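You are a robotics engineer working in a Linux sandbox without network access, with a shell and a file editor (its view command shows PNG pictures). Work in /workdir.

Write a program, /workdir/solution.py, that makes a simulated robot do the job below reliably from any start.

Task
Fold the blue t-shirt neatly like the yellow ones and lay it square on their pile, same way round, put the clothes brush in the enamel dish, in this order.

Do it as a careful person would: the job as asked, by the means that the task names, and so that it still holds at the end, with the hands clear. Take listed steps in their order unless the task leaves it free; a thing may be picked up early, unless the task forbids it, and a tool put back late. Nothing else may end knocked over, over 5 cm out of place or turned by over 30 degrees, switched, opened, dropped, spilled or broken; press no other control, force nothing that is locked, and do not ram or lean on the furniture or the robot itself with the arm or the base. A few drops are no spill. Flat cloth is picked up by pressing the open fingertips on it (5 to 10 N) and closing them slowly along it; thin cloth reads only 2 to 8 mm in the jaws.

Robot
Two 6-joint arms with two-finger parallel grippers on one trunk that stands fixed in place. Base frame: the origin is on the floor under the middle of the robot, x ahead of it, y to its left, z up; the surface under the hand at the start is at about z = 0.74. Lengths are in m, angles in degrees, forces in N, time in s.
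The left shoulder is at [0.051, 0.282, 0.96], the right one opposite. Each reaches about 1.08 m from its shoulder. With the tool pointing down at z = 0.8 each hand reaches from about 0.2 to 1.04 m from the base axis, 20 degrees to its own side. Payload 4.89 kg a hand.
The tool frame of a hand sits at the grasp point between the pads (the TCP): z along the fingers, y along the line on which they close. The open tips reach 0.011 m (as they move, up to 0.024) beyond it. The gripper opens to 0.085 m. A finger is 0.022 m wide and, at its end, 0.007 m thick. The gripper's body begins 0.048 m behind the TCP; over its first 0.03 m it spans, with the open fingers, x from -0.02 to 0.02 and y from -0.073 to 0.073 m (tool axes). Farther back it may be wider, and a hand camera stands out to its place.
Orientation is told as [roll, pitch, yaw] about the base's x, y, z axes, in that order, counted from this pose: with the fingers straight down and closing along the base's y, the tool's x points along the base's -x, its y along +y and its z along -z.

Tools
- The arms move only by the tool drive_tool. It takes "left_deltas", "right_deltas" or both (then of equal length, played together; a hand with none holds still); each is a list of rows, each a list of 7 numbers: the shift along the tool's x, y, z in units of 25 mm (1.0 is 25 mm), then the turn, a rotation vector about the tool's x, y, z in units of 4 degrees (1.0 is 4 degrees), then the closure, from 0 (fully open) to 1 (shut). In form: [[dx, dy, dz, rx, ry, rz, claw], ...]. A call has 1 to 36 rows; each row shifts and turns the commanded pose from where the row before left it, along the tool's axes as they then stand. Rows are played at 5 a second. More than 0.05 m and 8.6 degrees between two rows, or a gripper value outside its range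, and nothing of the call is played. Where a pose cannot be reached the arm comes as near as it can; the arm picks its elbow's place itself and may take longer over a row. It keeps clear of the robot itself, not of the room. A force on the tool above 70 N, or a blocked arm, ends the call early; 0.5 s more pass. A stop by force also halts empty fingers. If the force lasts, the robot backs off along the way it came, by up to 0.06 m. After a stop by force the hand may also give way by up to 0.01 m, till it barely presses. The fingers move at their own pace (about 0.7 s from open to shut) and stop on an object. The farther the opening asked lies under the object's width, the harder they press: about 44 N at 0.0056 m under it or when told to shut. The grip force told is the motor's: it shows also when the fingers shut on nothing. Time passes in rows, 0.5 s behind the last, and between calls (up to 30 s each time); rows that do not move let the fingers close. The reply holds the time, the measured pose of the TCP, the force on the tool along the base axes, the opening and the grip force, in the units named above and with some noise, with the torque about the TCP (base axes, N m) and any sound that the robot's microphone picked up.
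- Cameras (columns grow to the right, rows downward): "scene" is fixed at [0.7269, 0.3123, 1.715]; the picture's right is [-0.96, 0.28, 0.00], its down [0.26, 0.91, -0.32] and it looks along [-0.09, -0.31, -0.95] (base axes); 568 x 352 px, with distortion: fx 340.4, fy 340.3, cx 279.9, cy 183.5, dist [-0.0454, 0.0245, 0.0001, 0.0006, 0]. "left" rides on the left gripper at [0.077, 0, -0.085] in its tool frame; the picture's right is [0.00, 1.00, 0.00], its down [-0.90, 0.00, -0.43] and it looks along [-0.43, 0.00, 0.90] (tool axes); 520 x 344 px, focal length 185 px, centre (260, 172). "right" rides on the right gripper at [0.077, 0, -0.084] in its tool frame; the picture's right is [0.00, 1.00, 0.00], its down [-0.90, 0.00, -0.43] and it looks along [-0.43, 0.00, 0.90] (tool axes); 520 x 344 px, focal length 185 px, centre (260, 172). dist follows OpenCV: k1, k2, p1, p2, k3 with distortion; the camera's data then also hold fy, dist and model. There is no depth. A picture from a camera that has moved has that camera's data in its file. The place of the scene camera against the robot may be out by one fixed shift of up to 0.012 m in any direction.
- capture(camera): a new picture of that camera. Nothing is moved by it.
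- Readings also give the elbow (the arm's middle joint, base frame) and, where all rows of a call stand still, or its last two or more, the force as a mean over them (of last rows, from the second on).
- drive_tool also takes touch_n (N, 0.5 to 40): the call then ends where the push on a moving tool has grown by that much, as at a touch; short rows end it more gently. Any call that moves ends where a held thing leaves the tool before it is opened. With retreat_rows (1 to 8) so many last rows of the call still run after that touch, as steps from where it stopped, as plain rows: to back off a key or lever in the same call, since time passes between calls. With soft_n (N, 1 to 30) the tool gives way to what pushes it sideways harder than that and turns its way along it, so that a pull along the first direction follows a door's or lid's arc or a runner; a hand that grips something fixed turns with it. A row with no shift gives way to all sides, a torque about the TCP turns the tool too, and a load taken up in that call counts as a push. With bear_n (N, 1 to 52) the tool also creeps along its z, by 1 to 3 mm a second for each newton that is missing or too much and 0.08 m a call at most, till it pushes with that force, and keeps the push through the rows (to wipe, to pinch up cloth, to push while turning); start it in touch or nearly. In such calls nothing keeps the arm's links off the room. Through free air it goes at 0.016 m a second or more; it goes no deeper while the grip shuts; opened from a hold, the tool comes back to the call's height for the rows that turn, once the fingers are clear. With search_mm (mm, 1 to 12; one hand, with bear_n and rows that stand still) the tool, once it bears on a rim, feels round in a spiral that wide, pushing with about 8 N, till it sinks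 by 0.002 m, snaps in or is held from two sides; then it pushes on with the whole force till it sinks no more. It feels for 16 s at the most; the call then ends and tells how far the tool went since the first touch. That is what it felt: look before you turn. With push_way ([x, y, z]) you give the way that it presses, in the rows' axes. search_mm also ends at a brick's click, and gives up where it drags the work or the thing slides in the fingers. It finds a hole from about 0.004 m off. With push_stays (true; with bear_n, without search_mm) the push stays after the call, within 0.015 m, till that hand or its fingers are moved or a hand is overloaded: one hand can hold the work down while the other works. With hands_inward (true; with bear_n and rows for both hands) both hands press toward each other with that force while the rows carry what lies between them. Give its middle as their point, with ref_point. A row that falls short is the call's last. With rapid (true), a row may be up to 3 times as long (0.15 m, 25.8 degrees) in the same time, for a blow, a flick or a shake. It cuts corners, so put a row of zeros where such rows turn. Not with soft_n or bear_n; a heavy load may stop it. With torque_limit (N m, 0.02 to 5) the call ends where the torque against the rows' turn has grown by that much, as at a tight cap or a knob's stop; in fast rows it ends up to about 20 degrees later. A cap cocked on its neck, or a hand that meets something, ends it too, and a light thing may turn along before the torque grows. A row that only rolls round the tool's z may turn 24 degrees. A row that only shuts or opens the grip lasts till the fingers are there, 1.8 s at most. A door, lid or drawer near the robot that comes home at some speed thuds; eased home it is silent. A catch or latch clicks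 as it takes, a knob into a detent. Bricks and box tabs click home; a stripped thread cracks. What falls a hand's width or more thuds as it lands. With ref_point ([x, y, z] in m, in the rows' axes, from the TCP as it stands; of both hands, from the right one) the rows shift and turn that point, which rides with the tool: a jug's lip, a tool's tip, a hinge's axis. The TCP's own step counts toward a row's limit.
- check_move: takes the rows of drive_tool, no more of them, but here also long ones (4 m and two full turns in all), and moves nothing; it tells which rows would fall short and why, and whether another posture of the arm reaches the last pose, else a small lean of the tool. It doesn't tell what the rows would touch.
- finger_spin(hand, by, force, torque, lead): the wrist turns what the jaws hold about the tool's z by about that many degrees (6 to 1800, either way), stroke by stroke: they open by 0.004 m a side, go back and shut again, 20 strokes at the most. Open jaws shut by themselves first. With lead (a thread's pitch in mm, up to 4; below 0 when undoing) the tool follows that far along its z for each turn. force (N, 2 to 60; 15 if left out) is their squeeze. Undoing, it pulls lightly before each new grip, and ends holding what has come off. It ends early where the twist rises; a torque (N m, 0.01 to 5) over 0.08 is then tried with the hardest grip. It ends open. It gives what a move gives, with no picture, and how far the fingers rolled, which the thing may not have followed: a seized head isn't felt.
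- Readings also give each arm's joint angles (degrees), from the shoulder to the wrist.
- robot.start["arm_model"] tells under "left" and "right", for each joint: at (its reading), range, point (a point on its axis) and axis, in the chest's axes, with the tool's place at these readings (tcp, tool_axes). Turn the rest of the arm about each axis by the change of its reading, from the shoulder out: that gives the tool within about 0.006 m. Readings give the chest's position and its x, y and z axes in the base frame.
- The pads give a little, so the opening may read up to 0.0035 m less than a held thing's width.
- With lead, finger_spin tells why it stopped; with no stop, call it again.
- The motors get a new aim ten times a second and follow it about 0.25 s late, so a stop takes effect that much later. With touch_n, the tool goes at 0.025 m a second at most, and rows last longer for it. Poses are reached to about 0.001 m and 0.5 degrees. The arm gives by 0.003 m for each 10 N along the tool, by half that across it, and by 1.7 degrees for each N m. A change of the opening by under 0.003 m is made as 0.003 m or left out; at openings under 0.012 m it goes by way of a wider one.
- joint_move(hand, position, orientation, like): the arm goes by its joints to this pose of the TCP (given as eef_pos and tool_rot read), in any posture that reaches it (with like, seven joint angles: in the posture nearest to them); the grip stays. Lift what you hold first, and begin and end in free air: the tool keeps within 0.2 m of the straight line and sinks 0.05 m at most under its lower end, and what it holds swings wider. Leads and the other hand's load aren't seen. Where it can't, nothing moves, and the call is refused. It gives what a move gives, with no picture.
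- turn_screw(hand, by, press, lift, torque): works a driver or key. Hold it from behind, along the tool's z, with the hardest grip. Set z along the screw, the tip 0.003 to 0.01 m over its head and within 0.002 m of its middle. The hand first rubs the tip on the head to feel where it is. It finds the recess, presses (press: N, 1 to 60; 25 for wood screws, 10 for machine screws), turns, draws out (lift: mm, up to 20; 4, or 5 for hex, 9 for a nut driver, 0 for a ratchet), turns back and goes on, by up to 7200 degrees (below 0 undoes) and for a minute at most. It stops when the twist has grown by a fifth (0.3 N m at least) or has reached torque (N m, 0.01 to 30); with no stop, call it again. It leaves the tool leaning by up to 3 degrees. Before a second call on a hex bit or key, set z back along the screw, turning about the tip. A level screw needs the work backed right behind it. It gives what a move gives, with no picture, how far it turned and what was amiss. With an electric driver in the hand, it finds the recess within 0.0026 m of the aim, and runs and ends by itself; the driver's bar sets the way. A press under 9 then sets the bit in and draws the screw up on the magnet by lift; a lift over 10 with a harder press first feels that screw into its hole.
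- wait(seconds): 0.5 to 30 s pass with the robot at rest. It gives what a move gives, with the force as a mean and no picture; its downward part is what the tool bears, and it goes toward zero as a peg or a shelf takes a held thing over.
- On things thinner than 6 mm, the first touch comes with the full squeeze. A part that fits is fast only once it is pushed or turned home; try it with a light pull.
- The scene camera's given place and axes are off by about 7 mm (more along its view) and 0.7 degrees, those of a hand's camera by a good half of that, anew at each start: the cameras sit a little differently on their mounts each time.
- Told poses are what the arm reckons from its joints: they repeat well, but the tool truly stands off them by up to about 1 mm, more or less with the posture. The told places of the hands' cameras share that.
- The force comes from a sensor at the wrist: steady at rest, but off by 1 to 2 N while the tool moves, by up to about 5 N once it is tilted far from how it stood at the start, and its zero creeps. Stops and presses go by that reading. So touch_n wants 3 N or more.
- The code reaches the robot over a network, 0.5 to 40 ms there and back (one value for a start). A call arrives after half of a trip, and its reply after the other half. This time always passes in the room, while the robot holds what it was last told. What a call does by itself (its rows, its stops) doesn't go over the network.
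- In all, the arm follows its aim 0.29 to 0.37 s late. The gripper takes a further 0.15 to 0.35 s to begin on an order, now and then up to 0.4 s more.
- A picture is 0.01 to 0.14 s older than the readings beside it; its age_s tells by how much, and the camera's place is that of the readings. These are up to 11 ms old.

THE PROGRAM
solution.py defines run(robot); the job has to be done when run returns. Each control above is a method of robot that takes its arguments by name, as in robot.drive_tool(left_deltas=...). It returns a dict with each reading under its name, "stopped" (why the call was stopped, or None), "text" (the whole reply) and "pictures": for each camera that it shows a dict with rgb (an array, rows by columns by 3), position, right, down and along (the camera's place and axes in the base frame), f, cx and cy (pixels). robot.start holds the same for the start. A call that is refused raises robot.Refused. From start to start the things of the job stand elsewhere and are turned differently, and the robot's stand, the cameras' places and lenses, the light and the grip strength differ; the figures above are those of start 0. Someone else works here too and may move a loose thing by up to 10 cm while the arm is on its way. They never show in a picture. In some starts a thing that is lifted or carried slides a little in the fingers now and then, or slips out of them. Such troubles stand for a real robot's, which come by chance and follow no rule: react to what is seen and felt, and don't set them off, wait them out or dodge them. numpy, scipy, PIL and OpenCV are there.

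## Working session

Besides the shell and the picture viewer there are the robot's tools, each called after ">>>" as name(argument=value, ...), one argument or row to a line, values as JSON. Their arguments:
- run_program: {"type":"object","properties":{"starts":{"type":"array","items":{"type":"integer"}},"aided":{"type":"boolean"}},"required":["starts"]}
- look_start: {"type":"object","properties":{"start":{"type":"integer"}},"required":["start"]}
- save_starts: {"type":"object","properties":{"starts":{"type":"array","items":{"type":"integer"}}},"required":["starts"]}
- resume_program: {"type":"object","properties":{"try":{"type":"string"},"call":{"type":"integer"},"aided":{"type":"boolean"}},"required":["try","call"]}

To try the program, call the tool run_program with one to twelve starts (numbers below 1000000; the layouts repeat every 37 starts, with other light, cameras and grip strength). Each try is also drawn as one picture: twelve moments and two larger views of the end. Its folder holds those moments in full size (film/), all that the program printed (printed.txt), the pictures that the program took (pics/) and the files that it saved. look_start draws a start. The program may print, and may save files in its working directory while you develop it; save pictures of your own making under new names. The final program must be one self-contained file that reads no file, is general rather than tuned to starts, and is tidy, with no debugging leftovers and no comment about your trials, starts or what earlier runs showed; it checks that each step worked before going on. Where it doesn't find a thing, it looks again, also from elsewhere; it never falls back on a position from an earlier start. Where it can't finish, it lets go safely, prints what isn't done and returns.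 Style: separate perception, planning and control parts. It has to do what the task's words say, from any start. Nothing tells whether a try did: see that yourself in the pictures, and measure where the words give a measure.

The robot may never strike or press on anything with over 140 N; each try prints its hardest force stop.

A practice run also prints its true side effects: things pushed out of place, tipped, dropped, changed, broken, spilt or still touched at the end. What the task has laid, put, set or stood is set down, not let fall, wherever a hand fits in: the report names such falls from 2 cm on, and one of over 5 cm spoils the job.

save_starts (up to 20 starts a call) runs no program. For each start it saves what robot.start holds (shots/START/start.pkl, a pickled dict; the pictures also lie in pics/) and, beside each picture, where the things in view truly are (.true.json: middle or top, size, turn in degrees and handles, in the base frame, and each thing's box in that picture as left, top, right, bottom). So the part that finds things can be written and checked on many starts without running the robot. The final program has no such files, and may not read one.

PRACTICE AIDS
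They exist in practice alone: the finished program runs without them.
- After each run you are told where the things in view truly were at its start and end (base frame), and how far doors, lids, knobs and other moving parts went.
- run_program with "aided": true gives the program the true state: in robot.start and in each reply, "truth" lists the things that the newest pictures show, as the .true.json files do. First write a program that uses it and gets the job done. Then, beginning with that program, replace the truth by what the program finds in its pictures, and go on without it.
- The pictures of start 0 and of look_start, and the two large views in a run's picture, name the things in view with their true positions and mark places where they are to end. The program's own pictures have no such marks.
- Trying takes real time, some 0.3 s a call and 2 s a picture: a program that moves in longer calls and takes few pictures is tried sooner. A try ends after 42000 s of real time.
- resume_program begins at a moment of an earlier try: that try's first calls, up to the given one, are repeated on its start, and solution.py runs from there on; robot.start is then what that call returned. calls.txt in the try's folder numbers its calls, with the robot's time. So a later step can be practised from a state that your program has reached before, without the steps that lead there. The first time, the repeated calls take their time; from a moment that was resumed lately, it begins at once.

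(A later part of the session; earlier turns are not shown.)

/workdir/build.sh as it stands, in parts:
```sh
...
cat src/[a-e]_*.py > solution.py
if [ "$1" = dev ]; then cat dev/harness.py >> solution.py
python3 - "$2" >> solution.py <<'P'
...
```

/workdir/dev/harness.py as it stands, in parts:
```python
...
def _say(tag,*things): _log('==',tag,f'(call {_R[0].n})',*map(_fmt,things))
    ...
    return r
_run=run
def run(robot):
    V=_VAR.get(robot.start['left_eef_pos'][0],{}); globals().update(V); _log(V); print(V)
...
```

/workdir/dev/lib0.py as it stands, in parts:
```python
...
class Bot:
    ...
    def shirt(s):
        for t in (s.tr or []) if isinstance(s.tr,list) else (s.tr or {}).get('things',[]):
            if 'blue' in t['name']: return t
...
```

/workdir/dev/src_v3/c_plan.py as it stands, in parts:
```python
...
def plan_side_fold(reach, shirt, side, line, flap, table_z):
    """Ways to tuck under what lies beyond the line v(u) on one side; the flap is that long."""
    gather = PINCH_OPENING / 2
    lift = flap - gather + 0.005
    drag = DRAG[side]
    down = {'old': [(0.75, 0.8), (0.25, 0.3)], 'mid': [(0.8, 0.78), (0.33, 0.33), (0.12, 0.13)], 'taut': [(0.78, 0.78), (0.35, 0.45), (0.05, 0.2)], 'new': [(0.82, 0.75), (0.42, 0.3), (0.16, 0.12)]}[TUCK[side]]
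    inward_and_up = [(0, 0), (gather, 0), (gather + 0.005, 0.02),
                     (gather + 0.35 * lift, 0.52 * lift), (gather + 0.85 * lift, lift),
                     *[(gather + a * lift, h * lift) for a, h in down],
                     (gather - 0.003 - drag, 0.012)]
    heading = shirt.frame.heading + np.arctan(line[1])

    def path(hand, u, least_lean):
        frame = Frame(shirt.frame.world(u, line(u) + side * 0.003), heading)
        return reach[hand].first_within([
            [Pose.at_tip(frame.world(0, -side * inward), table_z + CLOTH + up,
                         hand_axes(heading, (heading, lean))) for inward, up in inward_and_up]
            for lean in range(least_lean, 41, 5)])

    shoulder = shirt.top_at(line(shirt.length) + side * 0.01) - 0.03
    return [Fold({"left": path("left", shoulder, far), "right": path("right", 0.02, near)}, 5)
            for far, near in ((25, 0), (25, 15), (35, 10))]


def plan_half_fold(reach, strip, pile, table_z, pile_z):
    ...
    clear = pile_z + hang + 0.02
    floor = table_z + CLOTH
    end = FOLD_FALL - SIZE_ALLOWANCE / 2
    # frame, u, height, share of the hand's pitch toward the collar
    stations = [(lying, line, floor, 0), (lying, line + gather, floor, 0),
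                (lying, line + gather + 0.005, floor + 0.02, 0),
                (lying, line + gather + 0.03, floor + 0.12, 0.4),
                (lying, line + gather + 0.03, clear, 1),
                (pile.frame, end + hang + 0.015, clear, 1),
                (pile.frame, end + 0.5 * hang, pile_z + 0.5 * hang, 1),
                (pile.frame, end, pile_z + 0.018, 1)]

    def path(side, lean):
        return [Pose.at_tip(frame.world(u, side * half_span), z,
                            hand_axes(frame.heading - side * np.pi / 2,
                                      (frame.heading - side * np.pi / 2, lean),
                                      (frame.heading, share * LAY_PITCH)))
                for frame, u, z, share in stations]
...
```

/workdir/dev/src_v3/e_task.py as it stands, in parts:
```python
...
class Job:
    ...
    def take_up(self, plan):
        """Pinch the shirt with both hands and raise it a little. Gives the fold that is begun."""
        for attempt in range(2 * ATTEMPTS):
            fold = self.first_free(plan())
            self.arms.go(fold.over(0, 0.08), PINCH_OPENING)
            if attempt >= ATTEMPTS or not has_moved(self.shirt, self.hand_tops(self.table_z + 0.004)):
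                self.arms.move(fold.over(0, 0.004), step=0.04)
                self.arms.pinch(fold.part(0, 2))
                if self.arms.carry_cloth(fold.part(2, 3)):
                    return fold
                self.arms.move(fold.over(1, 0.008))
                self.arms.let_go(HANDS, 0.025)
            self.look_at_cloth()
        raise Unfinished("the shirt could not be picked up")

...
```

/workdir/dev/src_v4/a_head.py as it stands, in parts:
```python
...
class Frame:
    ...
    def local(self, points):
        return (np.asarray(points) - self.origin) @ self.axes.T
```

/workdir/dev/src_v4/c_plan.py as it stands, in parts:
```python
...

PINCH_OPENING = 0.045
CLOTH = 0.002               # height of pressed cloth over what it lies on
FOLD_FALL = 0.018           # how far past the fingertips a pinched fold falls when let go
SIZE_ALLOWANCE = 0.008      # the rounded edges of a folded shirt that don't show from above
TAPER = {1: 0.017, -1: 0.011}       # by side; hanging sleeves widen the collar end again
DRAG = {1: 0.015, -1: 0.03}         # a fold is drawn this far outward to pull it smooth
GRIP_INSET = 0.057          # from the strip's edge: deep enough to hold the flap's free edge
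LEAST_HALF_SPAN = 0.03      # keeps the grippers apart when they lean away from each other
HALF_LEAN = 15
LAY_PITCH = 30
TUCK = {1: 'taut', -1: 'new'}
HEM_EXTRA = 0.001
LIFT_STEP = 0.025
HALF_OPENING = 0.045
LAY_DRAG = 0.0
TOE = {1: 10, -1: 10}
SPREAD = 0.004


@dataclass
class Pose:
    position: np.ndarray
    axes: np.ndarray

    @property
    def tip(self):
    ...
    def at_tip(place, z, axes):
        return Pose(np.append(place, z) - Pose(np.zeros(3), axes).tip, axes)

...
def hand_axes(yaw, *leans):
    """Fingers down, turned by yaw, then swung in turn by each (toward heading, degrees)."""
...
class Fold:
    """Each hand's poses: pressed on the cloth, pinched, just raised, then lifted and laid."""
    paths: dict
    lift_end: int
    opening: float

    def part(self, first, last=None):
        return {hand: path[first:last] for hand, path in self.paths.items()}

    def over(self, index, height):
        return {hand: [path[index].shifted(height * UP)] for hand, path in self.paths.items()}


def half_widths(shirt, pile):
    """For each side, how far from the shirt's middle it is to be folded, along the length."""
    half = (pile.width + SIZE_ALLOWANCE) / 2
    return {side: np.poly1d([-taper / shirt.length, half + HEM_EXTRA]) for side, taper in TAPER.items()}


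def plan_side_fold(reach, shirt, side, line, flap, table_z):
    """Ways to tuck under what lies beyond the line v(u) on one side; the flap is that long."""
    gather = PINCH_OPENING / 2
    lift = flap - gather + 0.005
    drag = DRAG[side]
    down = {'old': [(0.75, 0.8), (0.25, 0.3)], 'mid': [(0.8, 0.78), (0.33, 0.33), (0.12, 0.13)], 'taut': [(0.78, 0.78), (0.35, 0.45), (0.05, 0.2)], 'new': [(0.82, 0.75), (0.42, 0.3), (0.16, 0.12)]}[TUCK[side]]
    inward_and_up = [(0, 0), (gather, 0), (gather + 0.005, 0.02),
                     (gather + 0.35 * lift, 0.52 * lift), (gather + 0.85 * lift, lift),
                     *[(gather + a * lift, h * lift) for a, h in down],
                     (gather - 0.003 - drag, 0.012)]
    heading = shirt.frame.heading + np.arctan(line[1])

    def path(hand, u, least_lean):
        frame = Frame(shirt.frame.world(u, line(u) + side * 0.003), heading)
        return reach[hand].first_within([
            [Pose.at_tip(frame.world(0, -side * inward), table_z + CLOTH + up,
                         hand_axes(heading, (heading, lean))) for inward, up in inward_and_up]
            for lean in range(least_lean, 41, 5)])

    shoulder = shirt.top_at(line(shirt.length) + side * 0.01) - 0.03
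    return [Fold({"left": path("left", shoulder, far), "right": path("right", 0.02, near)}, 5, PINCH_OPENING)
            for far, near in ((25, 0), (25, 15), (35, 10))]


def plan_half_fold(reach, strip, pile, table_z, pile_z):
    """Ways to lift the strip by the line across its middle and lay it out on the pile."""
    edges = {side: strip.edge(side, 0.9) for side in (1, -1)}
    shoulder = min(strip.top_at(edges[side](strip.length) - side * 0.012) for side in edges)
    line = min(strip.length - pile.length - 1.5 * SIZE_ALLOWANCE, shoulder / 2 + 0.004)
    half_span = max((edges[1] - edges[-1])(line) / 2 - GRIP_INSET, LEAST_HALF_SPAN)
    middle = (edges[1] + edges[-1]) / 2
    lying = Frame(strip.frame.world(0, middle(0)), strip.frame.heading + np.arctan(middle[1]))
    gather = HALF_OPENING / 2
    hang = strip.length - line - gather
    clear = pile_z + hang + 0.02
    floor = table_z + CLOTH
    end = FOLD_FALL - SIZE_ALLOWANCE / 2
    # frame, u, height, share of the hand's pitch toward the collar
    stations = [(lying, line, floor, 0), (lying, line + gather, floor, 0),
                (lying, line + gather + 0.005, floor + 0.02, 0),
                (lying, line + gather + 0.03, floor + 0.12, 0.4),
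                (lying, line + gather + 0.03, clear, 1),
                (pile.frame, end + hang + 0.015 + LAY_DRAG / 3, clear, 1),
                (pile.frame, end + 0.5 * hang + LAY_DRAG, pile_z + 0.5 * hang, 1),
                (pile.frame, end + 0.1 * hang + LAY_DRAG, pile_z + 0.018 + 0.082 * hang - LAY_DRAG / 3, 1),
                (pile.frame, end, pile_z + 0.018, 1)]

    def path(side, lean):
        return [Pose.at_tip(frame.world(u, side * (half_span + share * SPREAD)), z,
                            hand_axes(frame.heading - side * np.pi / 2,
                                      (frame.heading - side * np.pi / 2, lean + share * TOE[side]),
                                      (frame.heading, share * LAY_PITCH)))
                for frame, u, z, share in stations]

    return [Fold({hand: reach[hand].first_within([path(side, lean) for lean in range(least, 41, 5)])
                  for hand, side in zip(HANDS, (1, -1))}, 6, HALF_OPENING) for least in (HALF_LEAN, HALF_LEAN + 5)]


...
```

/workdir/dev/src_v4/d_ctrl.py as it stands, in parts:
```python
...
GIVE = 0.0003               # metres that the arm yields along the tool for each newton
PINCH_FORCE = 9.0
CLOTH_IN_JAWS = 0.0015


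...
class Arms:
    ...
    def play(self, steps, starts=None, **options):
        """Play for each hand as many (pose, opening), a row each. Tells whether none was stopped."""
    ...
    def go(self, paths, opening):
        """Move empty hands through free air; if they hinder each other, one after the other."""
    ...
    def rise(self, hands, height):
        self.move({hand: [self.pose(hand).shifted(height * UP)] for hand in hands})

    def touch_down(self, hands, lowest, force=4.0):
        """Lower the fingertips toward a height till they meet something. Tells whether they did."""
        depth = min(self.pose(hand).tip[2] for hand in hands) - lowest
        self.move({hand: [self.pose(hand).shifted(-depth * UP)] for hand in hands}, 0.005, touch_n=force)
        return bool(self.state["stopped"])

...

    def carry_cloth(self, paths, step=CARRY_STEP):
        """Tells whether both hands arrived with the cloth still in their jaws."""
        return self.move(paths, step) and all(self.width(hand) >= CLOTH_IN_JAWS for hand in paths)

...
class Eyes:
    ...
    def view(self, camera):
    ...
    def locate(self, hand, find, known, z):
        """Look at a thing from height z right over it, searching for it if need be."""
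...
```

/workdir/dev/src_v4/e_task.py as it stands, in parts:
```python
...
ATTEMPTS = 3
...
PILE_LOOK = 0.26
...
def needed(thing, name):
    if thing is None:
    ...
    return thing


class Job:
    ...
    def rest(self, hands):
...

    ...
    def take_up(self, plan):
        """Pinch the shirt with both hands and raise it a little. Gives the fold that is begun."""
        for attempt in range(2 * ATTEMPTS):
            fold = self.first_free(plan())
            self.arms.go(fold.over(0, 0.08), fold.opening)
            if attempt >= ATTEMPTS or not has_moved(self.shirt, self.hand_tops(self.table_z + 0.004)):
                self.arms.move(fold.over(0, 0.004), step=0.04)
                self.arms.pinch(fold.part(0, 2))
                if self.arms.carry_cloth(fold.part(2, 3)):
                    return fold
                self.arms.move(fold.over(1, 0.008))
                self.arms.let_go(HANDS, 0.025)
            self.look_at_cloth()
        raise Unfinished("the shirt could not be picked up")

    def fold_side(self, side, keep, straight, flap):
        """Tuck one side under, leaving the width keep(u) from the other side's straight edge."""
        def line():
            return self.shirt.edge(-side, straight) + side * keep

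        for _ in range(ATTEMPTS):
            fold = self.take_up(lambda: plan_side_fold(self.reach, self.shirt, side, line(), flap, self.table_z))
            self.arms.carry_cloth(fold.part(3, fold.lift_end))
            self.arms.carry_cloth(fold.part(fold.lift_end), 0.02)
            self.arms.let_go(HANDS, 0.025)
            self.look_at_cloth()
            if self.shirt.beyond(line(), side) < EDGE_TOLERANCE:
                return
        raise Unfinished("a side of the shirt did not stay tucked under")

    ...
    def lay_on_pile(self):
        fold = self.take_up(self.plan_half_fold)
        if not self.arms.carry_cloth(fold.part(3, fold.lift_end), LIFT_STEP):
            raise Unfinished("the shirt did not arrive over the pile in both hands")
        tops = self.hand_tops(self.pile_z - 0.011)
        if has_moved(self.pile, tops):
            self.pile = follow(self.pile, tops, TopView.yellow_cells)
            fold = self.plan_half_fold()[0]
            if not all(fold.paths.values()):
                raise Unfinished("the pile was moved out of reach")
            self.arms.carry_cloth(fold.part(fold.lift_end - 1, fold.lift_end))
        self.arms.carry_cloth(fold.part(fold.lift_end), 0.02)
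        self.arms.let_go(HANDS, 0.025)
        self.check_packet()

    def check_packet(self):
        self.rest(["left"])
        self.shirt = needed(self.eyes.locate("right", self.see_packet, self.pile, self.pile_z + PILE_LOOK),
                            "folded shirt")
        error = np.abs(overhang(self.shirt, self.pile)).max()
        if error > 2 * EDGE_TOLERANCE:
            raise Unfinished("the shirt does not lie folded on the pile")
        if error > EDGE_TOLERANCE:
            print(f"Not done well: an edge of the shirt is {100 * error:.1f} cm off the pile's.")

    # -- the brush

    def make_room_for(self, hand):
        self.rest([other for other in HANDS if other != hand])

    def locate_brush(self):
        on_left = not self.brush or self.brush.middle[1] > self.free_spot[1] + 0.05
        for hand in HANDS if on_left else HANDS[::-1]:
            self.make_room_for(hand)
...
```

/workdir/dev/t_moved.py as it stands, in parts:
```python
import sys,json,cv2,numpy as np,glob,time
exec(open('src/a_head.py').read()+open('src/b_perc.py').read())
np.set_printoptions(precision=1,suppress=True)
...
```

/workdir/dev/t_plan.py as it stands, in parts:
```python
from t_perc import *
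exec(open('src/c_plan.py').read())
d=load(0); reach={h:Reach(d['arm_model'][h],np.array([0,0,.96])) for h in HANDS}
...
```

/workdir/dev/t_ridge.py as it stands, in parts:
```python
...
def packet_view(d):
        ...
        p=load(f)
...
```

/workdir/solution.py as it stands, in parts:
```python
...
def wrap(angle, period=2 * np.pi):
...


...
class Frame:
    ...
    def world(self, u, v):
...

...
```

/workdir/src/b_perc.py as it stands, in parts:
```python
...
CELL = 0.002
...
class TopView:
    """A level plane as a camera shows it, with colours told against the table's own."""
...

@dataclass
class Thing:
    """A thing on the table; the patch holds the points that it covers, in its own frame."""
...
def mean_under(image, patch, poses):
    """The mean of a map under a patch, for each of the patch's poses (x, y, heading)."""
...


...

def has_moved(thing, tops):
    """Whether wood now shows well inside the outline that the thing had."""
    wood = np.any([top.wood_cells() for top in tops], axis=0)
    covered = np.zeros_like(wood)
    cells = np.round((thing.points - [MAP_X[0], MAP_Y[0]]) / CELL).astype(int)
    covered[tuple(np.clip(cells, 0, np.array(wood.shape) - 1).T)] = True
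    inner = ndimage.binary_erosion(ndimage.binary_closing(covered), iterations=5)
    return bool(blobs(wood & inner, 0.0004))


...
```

```bash
cd /workdir && python3 - <<'E'
def sub(path, pairs):
    s=open(path).read()
    for a,b in pairs:
        assert s.count(a)==1,(path,a,s.count(a))
        s=s.replace(a,b)
    open(path,'w').write(s)

s=open('src/c_plan.py').read()
head=s[s.index('PINCH_OPENING = 0.045'):s.index('@dataclass\nclass Pose')]
sub('src/c_plan.py',[
(head,'''PINCH_OPENING = 0.045
CLOTH = 0.002               # height of pressed cloth over what it lies on
FOLD_FALL = 0.018           # how far past the fingertips a pinched fold falls when let go
SIZE_ALLOWANCE = 0.008      # the rounded edges of a folded shirt that don't show from above
GRIP_INSET = 0.057          # from the strip's edge: deep enough to hold the flap's free edge
LEAST_HALF_SPAN = 0.03      # keeps the grippers apart when they lean away from each other
TOE_IN = 12                 # degrees by which each hand swings its side of the hanging strip inward
TOE_IN_SPREAD = 0.004       # meanwhile each hand moves outward, to keep the fold between them taut
LAY_PITCH = 30              # degrees by which the fingers point at the collar to lay the shirt


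@dataclass
class Tuck:
    """How one side is folded under."""
    taper: float            # how much nearer to the middle the fold runs at the shoulder
    way_down: list          # inward and up from the fold line, as shares of the lift
    drag: float             # the fold is drawn this far outward to pull it smooth


# The right side (-1) goes first. The left one then has to keep the doubled cloth taut.
TUCKS = {-1: Tuck(0.013, [(0.82, 0.75), (0.42, 0.3), (0.16, 0.12)], 0.03),
         1: Tuck(0.0, [(0.78, 0.78), (0.35, 0.45), (0.05, 0.2)], 0.015)}


'''),
("    lift_end: int\n    opening: float\n","    lift_end: int\n"),
("""    half = (pile.width + SIZE_ALLOWANCE) / 2
    return {side: np.poly1d([-taper / shirt.length, half + HEM_EXTRA]) for side, taper in TAPER.items()}
""","""    half = pile.width / 2 + CLOTH
    return {side: np.poly1d([-tuck.taper / shirt.length, half]) for side, tuck in TUCKS.items()}
"""),
(s[s.index("    drag = DRAG[side]\n"):s.index("    inward_and_up = ")],""),
("for a, h in down],\n                     (gather - 0.003 - drag, 0.012)]","for a, h in TUCKS[side].way_down],\n                     (gather - 0.003 - TUCKS[side].drag, 0.012)]"),
('near)}, 5, PINCH_OPENING)','near)}, 5)'),
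("gather = HALF_OPENING / 2","gather = PINCH_OPENING / 2"),
("# frame, u, height, share of the hand's pitch toward the collar","# frame, u, height, share of the pitch and the toe-in"),
("end + hang + 0.015 + LAY_DRAG / 3,","end + hang + 0.015,"),
("end + 0.5 * hang + LAY_DRAG,","end + 0.5 * hang,"),
("end + 0.1 * hang + LAY_DRAG, pile_z + 0.018 + 0.082 * hang - LAY_DRAG / 3,","end + 0.1 * hang, pile_z + 0.018 + 0.082 * hang,"),
("share * SPREAD","share * TOE_IN_SPREAD"),
("share * TOE[side]","share * TOE_IN"),
("}, 6, HALF_OPENING) for least in (HALF_LEAN, HALF_LEAN + 5)]","}, 6) for least in (15, 20)]"),
])

sub('src/b_perc.py',[
("def has_moved(thing, tops):",'''def find_ridge(view, z, packet):
    """The place of a lengthwise ridge below the collar; it shows as a step in the shading."""
    top = TopView(view, z)
    along, across = packet.length - np.arange(0.01, 0.085, CELL), np.arange(-0.03, 0.031, CELL)
    lines = np.array([[*packet.frame.world(0, v), packet.frame.heading] for v in across])
    shade = mean_under((top.blue + top.green) / 2, np.outer(along, [1, 0]), lines)
    steps = np.abs(shade[3:] - shade[:-3])
    if steps.max() < 0.07:
        return None
    return packet.frame.world(packet.length - 0.06, across[steps.argmax()] + 1.5 * CELL)


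def has_moved(thing, tops):'''),
])

sub('src/d_ctrl.py',[
("    def carry_cloth(self,",'''    def smooth(self, hand, place, heading, z):
        """Press the fingertips lightly on cloth that lies at height z, and spread them."""
        self.go({hand: [Pose.at_tip(place, z + 0.06, hand_axes(wrap(heading, np.pi)))]}, 0.05)
        if self.touch_down([hand], z, SMOOTHING_FORCE):
            pose = self.pose(hand)
            self.play({hand: [(pose, opening) for opening in np.linspace(0.05, 0.08, 9)]},
                      {hand: pose}, bear_n=SMOOTHING_FORCE)
        self.rise([hand], 0.06)

    def carry_cloth(self,'''),
("PINCH_FORCE = 9.0\n","PINCH_FORCE = 9.0\nSMOOTHING_FORCE = 3.0\n"),
])

sub('src/e_task.py',[
("fold.over(0, 0.08), fold.opening)","fold.over(0, 0.08), PINCH_OPENING)"),
("fold.part(3, fold.lift_end), LIFT_STEP)","fold.part(3, fold.lift_end))"),
('''        self.check_packet()

    def check_packet(self):
        self.rest(["left"])
        self.shirt = needed(self.eyes.locate("right", self.see_packet, self.pile, self.pile_z + PILE_LOOK),
                            "folded shirt")
''','''        self.rest(["left"])
        self.smooth_packet()
        self.check_packet()

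    def look_at_packet(self):
        self.shirt = needed(self.eyes.locate("right", self.see_packet, self.pile, self.pile_z + PILE_LOOK),
                            "folded shirt")

    def smooth_packet(self):
        self.look_at_packet()
        ridge = find_ridge(self.eyes.view("right"), self.pile_z + 0.02, self.shirt)
        if ridge is not None:
            self.arms.smooth("right", ridge, self.shirt.frame.heading, self.pile_z)
            self.look_at_packet()

    def check_packet(self):
'''),
])
s=open('dev/harness.py').read()
s=s.replace("_run=run\n","""_fr=find_ridge
def find_ridge(*a):
    r=_fr(*a); _say('ridge',r)
    if r is not None: print('ridge',r)
    return r
_run=run
""")
open('dev/harness.py','w').write(s)
E
./build.sh final; awk 'length>110' solution.py; cat dev/fake.py | head -70
```

```text
1148 solution.py
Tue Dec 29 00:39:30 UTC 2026
            fold = self.take_up(lambda: plan_side_fold(self.reach, self.shirt, side, line(), flap, self.table_z))
# toy world that only checks the program's logic: flat polygons, kinematic arms. fake.py START [event ...]
import sys,pickle,numpy as np,os,json,cv2,types
from scipy.spatial.transform import Rotation as Ro
N=int(sys.argv[1]); EV=set(sys.argv[2:])
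os.makedirs('/tmp/fk',exist_ok=True); os.chdir('/tmp/fk'); open('log.txt','w')
m=types.ModuleType('sol'); sys.modules['sol']=m; exec(open('/workdir/solution.py').read(),m.__dict__)
def T(name):
    for c in ('scene','left','right'):
        r=[t for t in json.load(open(f'/workdir/shots/{N}/pics/000_{c}.true.json'))['things'] if name in t['name']]
        if r: return sorted(r,key=lambda t:-t.get('centre',[0,0,0])[2])[0]
def place(P,o,a): c,s=np.cos(a),np.sin(a); return np.array(P)@np.array([[c,s],[-s,c]])+o
def box(l,w): return [(-l/2,-w/2),(l/2,-w/2),(l/2,w/2),(-l/2,w/2)]
def sym(P): return P+[(u,-v) for u,v in P[::-1]]
FOLDED=sym([(-.109,.089),(.085,.089),(.109,.05),(.095,.02)])
class R:
    class Refused(Exception): pass
    def __init__(s):
        s.start=pickle.load(open(f'/workdir/shots/{N}/start.pkl','rb')); s.st=dict(s.start); s.st['stopped']=None
        s.shirt=place(sym([(0,.166),(.28,.166),(.26,.2),(.346,.255),(.41,.166),(.44,.055),(.432,.02)]),np.mean(T('blue')['own_corners'][:2],0)[:2],0); s.sz=.743
        t=T('yellow'); s.pile=[np.array(t['centre'][:2]),np.radians(t['yaw']+90)]
        t=T('dish'); s.dish=np.array(t.get('top',t.get('centre'))[:2]); t=T('brush'); s.brush=[np.array(t['centre'][:2]),np.radians(t['yaw']+90)]
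        s.held=None; s.cloth={}; s.tipped=False; s.nfold=0
    def ev(s,k):
        if k in EV: EV.remove(k); print('EVENT',k,s.st['clock']); return True
    def capture(s,camera):
        p=dict(s.start['pictures'][camera])
        if camera!='scene':
            A0=m.tool_axes(s.start[camera+'_tool_rot']); A=m.tool_axes(s.st[camera+'_tool_rot']); Q=A@A0.T
            p['position']=np.array(s.st[camera+'_eef_pos'])+Q@(np.array(p['position'])-s.start[camera+'_eef_pos'])
            for k in('right','down','along'): p[k]=Q@np.array(p[k])
        v=m.View(p,camera!='scene'); H,W=p['rgb'].shape[:2]; X,Y=np.meshgrid(np.arange(W)+.5,np.arange(H)+.5)
        d=np.stack([(X-v.centre[0])/v.focal[0],(Y-v.centre[1])/v.focal[1],np.ones_like(X)],-1)@v.axes
        im=np.full((H,W,3),(70,80,85),np.uint8)
        def draw(P,z,col):
            M=np.zeros((1500,2200),np.uint8); cv2.fillPoly(M,[np.round((np.array(P)[:,::-1]+[1,0])*1000).astype(np.int32)],1)
            q=v.position+d*((z-v.position[2])/np.minimum(d[...,2:],-1e-6)); im[cv2.remap(M,((q[...,1]+1)*1000).astype('f4'),(q[...,0]*1000).astype('f4'),0)>0]=col
        draw([(.515,-.46),(1.4,-.46),(1.4,1.1),(.515,1.1)],.74,(150,105,72))
        L=[(place(box(.14,.14),s.dish,0),.76,(200,198,192)),(place(FOLDED,*s.pile),.771,(170,145,35))]
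        if not(len(s.cloth)==2 and s.pose('left').tip[2]>.8): L.append((s.shirt,s.sz,(40,90,155)))
        if s.tipped: L+=[(place(box(.09,.03),*s.brush),.773,(30,26,24)),(place(np.array(box(.09,.016))+[0,.007],*s.brush),.774,(180,136,92))]
        elif not s.held: L.append((place(box(.09,.034),*s.brush),.768,(180,136,92)))
        for l in sorted(L,key=lambda l:l[1]): draw(*l)
        im[v.free<.5]=(20,20,20)
        p['rgb']=np.clip(cv2.GaussianBlur(im,(0,0),.6)+np.random.randn(H,W,3)*1.5,0,255).astype(np.uint8); cv2.imwrite(camera+'.png',p['rgb'][...,::-1])
        return {**s.st,'pictures':{camera:p}}
    def pose(s,h): return m.Pose(np.array(s.st[h+'_eef_pos']),m.tool_axes(s.st[h+'_tool_rot']))
    def check_move(s,**k): return {'text':'every row is in reach'}
    def drive_tool(s,**k):
        st=s.st=dict(s.st); st['stopped']=None; st['text']=''; n=0
        assert len({len(k[a]) for a in k if a.endswith('deltas')})==1
        for h in('left','right'):
            rows=k.get(h+'_deltas')
            if not rows: continue
            n=len(rows); assert n<=36
            p=np.array(st[h+'_eef_pos']); A=m.tool_axes(st[h+'_tool_rot']); rc=m.Reach(s.start['arm_model'][h],np.array(s.start['chest position']))
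            for r in rows:
                assert np.linalg.norm(r[:3])<=2 and np.linalg.norm(r[3:6])<=2.15 and 0<=r[6]<=1,r
                p=p+A@np.array(r[:3])*.025; A=A@Ro.from_rotvec(np.array(r[3:6])*4,degrees=True).as_matrix(); tip=m.Pose(p,A).tip; w=(1-r[6])*0.0852
                if rc.spare(m.Pose(p,A))<-.013: print('OUT OF REACH',h,p.round(2))
                onpile=np.abs(m.Frame(*s.pile).local(tip[:2])/[.115,.095]).max()<1
                floor=.781 if onpile else .744 if np.abs(tip[:2]-s.dish).max()<.07 else .74
                if tip[2]<floor+(.003 if s.held==h else 0):
                    if 'touch_n' in k: st['stopped']='touch'; break
                    if tip[2]<floor-.003: print('CRASH',h,tip.round(3))
                if s.held!=h and np.linalg.norm(tip-[*s.brush[0],.76])<.13:
                    if s.ev('movebrush'): s.brush=[s.brush[0]+[.05,.06],s.brush[1]+.4]
                    if s.ev('brushonshirt'): s.brush=[s.brush[0]+[0,-.09],s.brush[1]]
                if s.held==h and np.linalg.norm(tip[:2]-s.dish)<.1 and s.ev('movedish'): s.dish=s.dish+[.06,.07]
                if s.cloth and np.linalg.norm(tip[:2]-s.pile[0])<.2 and tip[2]>.95 and s.ev('movepile'): s.pile=[s.pile[0]+[.02,.07],s.pile[1]+.15]
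                if not s.cloth and h=='left' and tip[2]<.85 and s.ev('moveshirt'): s.shirt=s.shirt+[.02,.04]
```

```bash
cd /workdir && python3 - <<'E'
s=open('src/e_task.py').read()
a='''        for _ in range(ATTEMPTS):
            fold = self.take_up(lambda: plan_side_fold(self.reach, self.shirt, side, line(), flap, self.table_z))
'''
b='''        def plan():
            return plan_side_fold(self.reach, self.shirt, side, line(), flap, self.table_z)

        for _ in range(ATTEMPTS):
            fold = self.take_up(plan)
'''
assert a in s; open('src/e_task.py','w').write(s.replace(a,b))
E
./build.sh final
for a in "0" "19 movebrush slip" "25 tip movedish" "8 movepile moveshirt miss" "31 brushonshirt"; do echo "== $a"; python3 dev/fake.py $a 2>&1 | tail -4 | cut -c1-200; done
cat > dev/t_ridge3.py <<'E'
import sys,glob
sys.path.insert(0,'.'); sys.path.insert(0,'dev'); import solution as S
from t_ridge import *
for run in sys.argv[1:]:
    for d in sorted(glob.glob(f'/workdir/runs/{run}_*')):
        r=packet_view(d)
        if r:
            p=S.find_ridge(r[0],.801,r[1])
            if p is not None: print(d,r[1].frame.local(p))
E
python3 dev/t_ridge3.py 008 009 010 012 013
./build.sh dev
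```

```text
1151 solution.py
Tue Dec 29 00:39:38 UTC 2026
== 0
0 t 122.2 brush-dish [0.001 0.   ] shirt-pile [ 0.003 -0.   ] unused set()
== 19 movebrush slip
EVENT movebrush 81.3
EVENT slip 91.3
19 t 139.0 brush-dish [0.002 0.   ] shirt-pile [ 0.002 -0.001] unused set()
== 25 tip movedish
EVENT tip 106.5
EVENT movedish 120.0
25 t 150.8 brush-dish [0.007 0.014] shirt-pile [ 0.003 -0.   ] unused set()
== 8 movepile moveshirt miss
EVENT moveshirt 7.8
EVENT miss 20.3
EVENT movepile 69.3
8 t 137.0 brush-dish [0.002 0.   ] shirt-pile [-0. -0.] unused set()
== 31 brushonshirt
EVENT brushonshirt 81.5
31 t 125.5 brush-dish [0.001 0.   ] shirt-pile [0.001 0.001] unused set()
/workdir/runs/010_start4 [0.16253875 0.017     ]
/workdir/runs/013_start8 [0.16030895 0.007     ]
1226 solution.py
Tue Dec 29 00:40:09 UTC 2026
```

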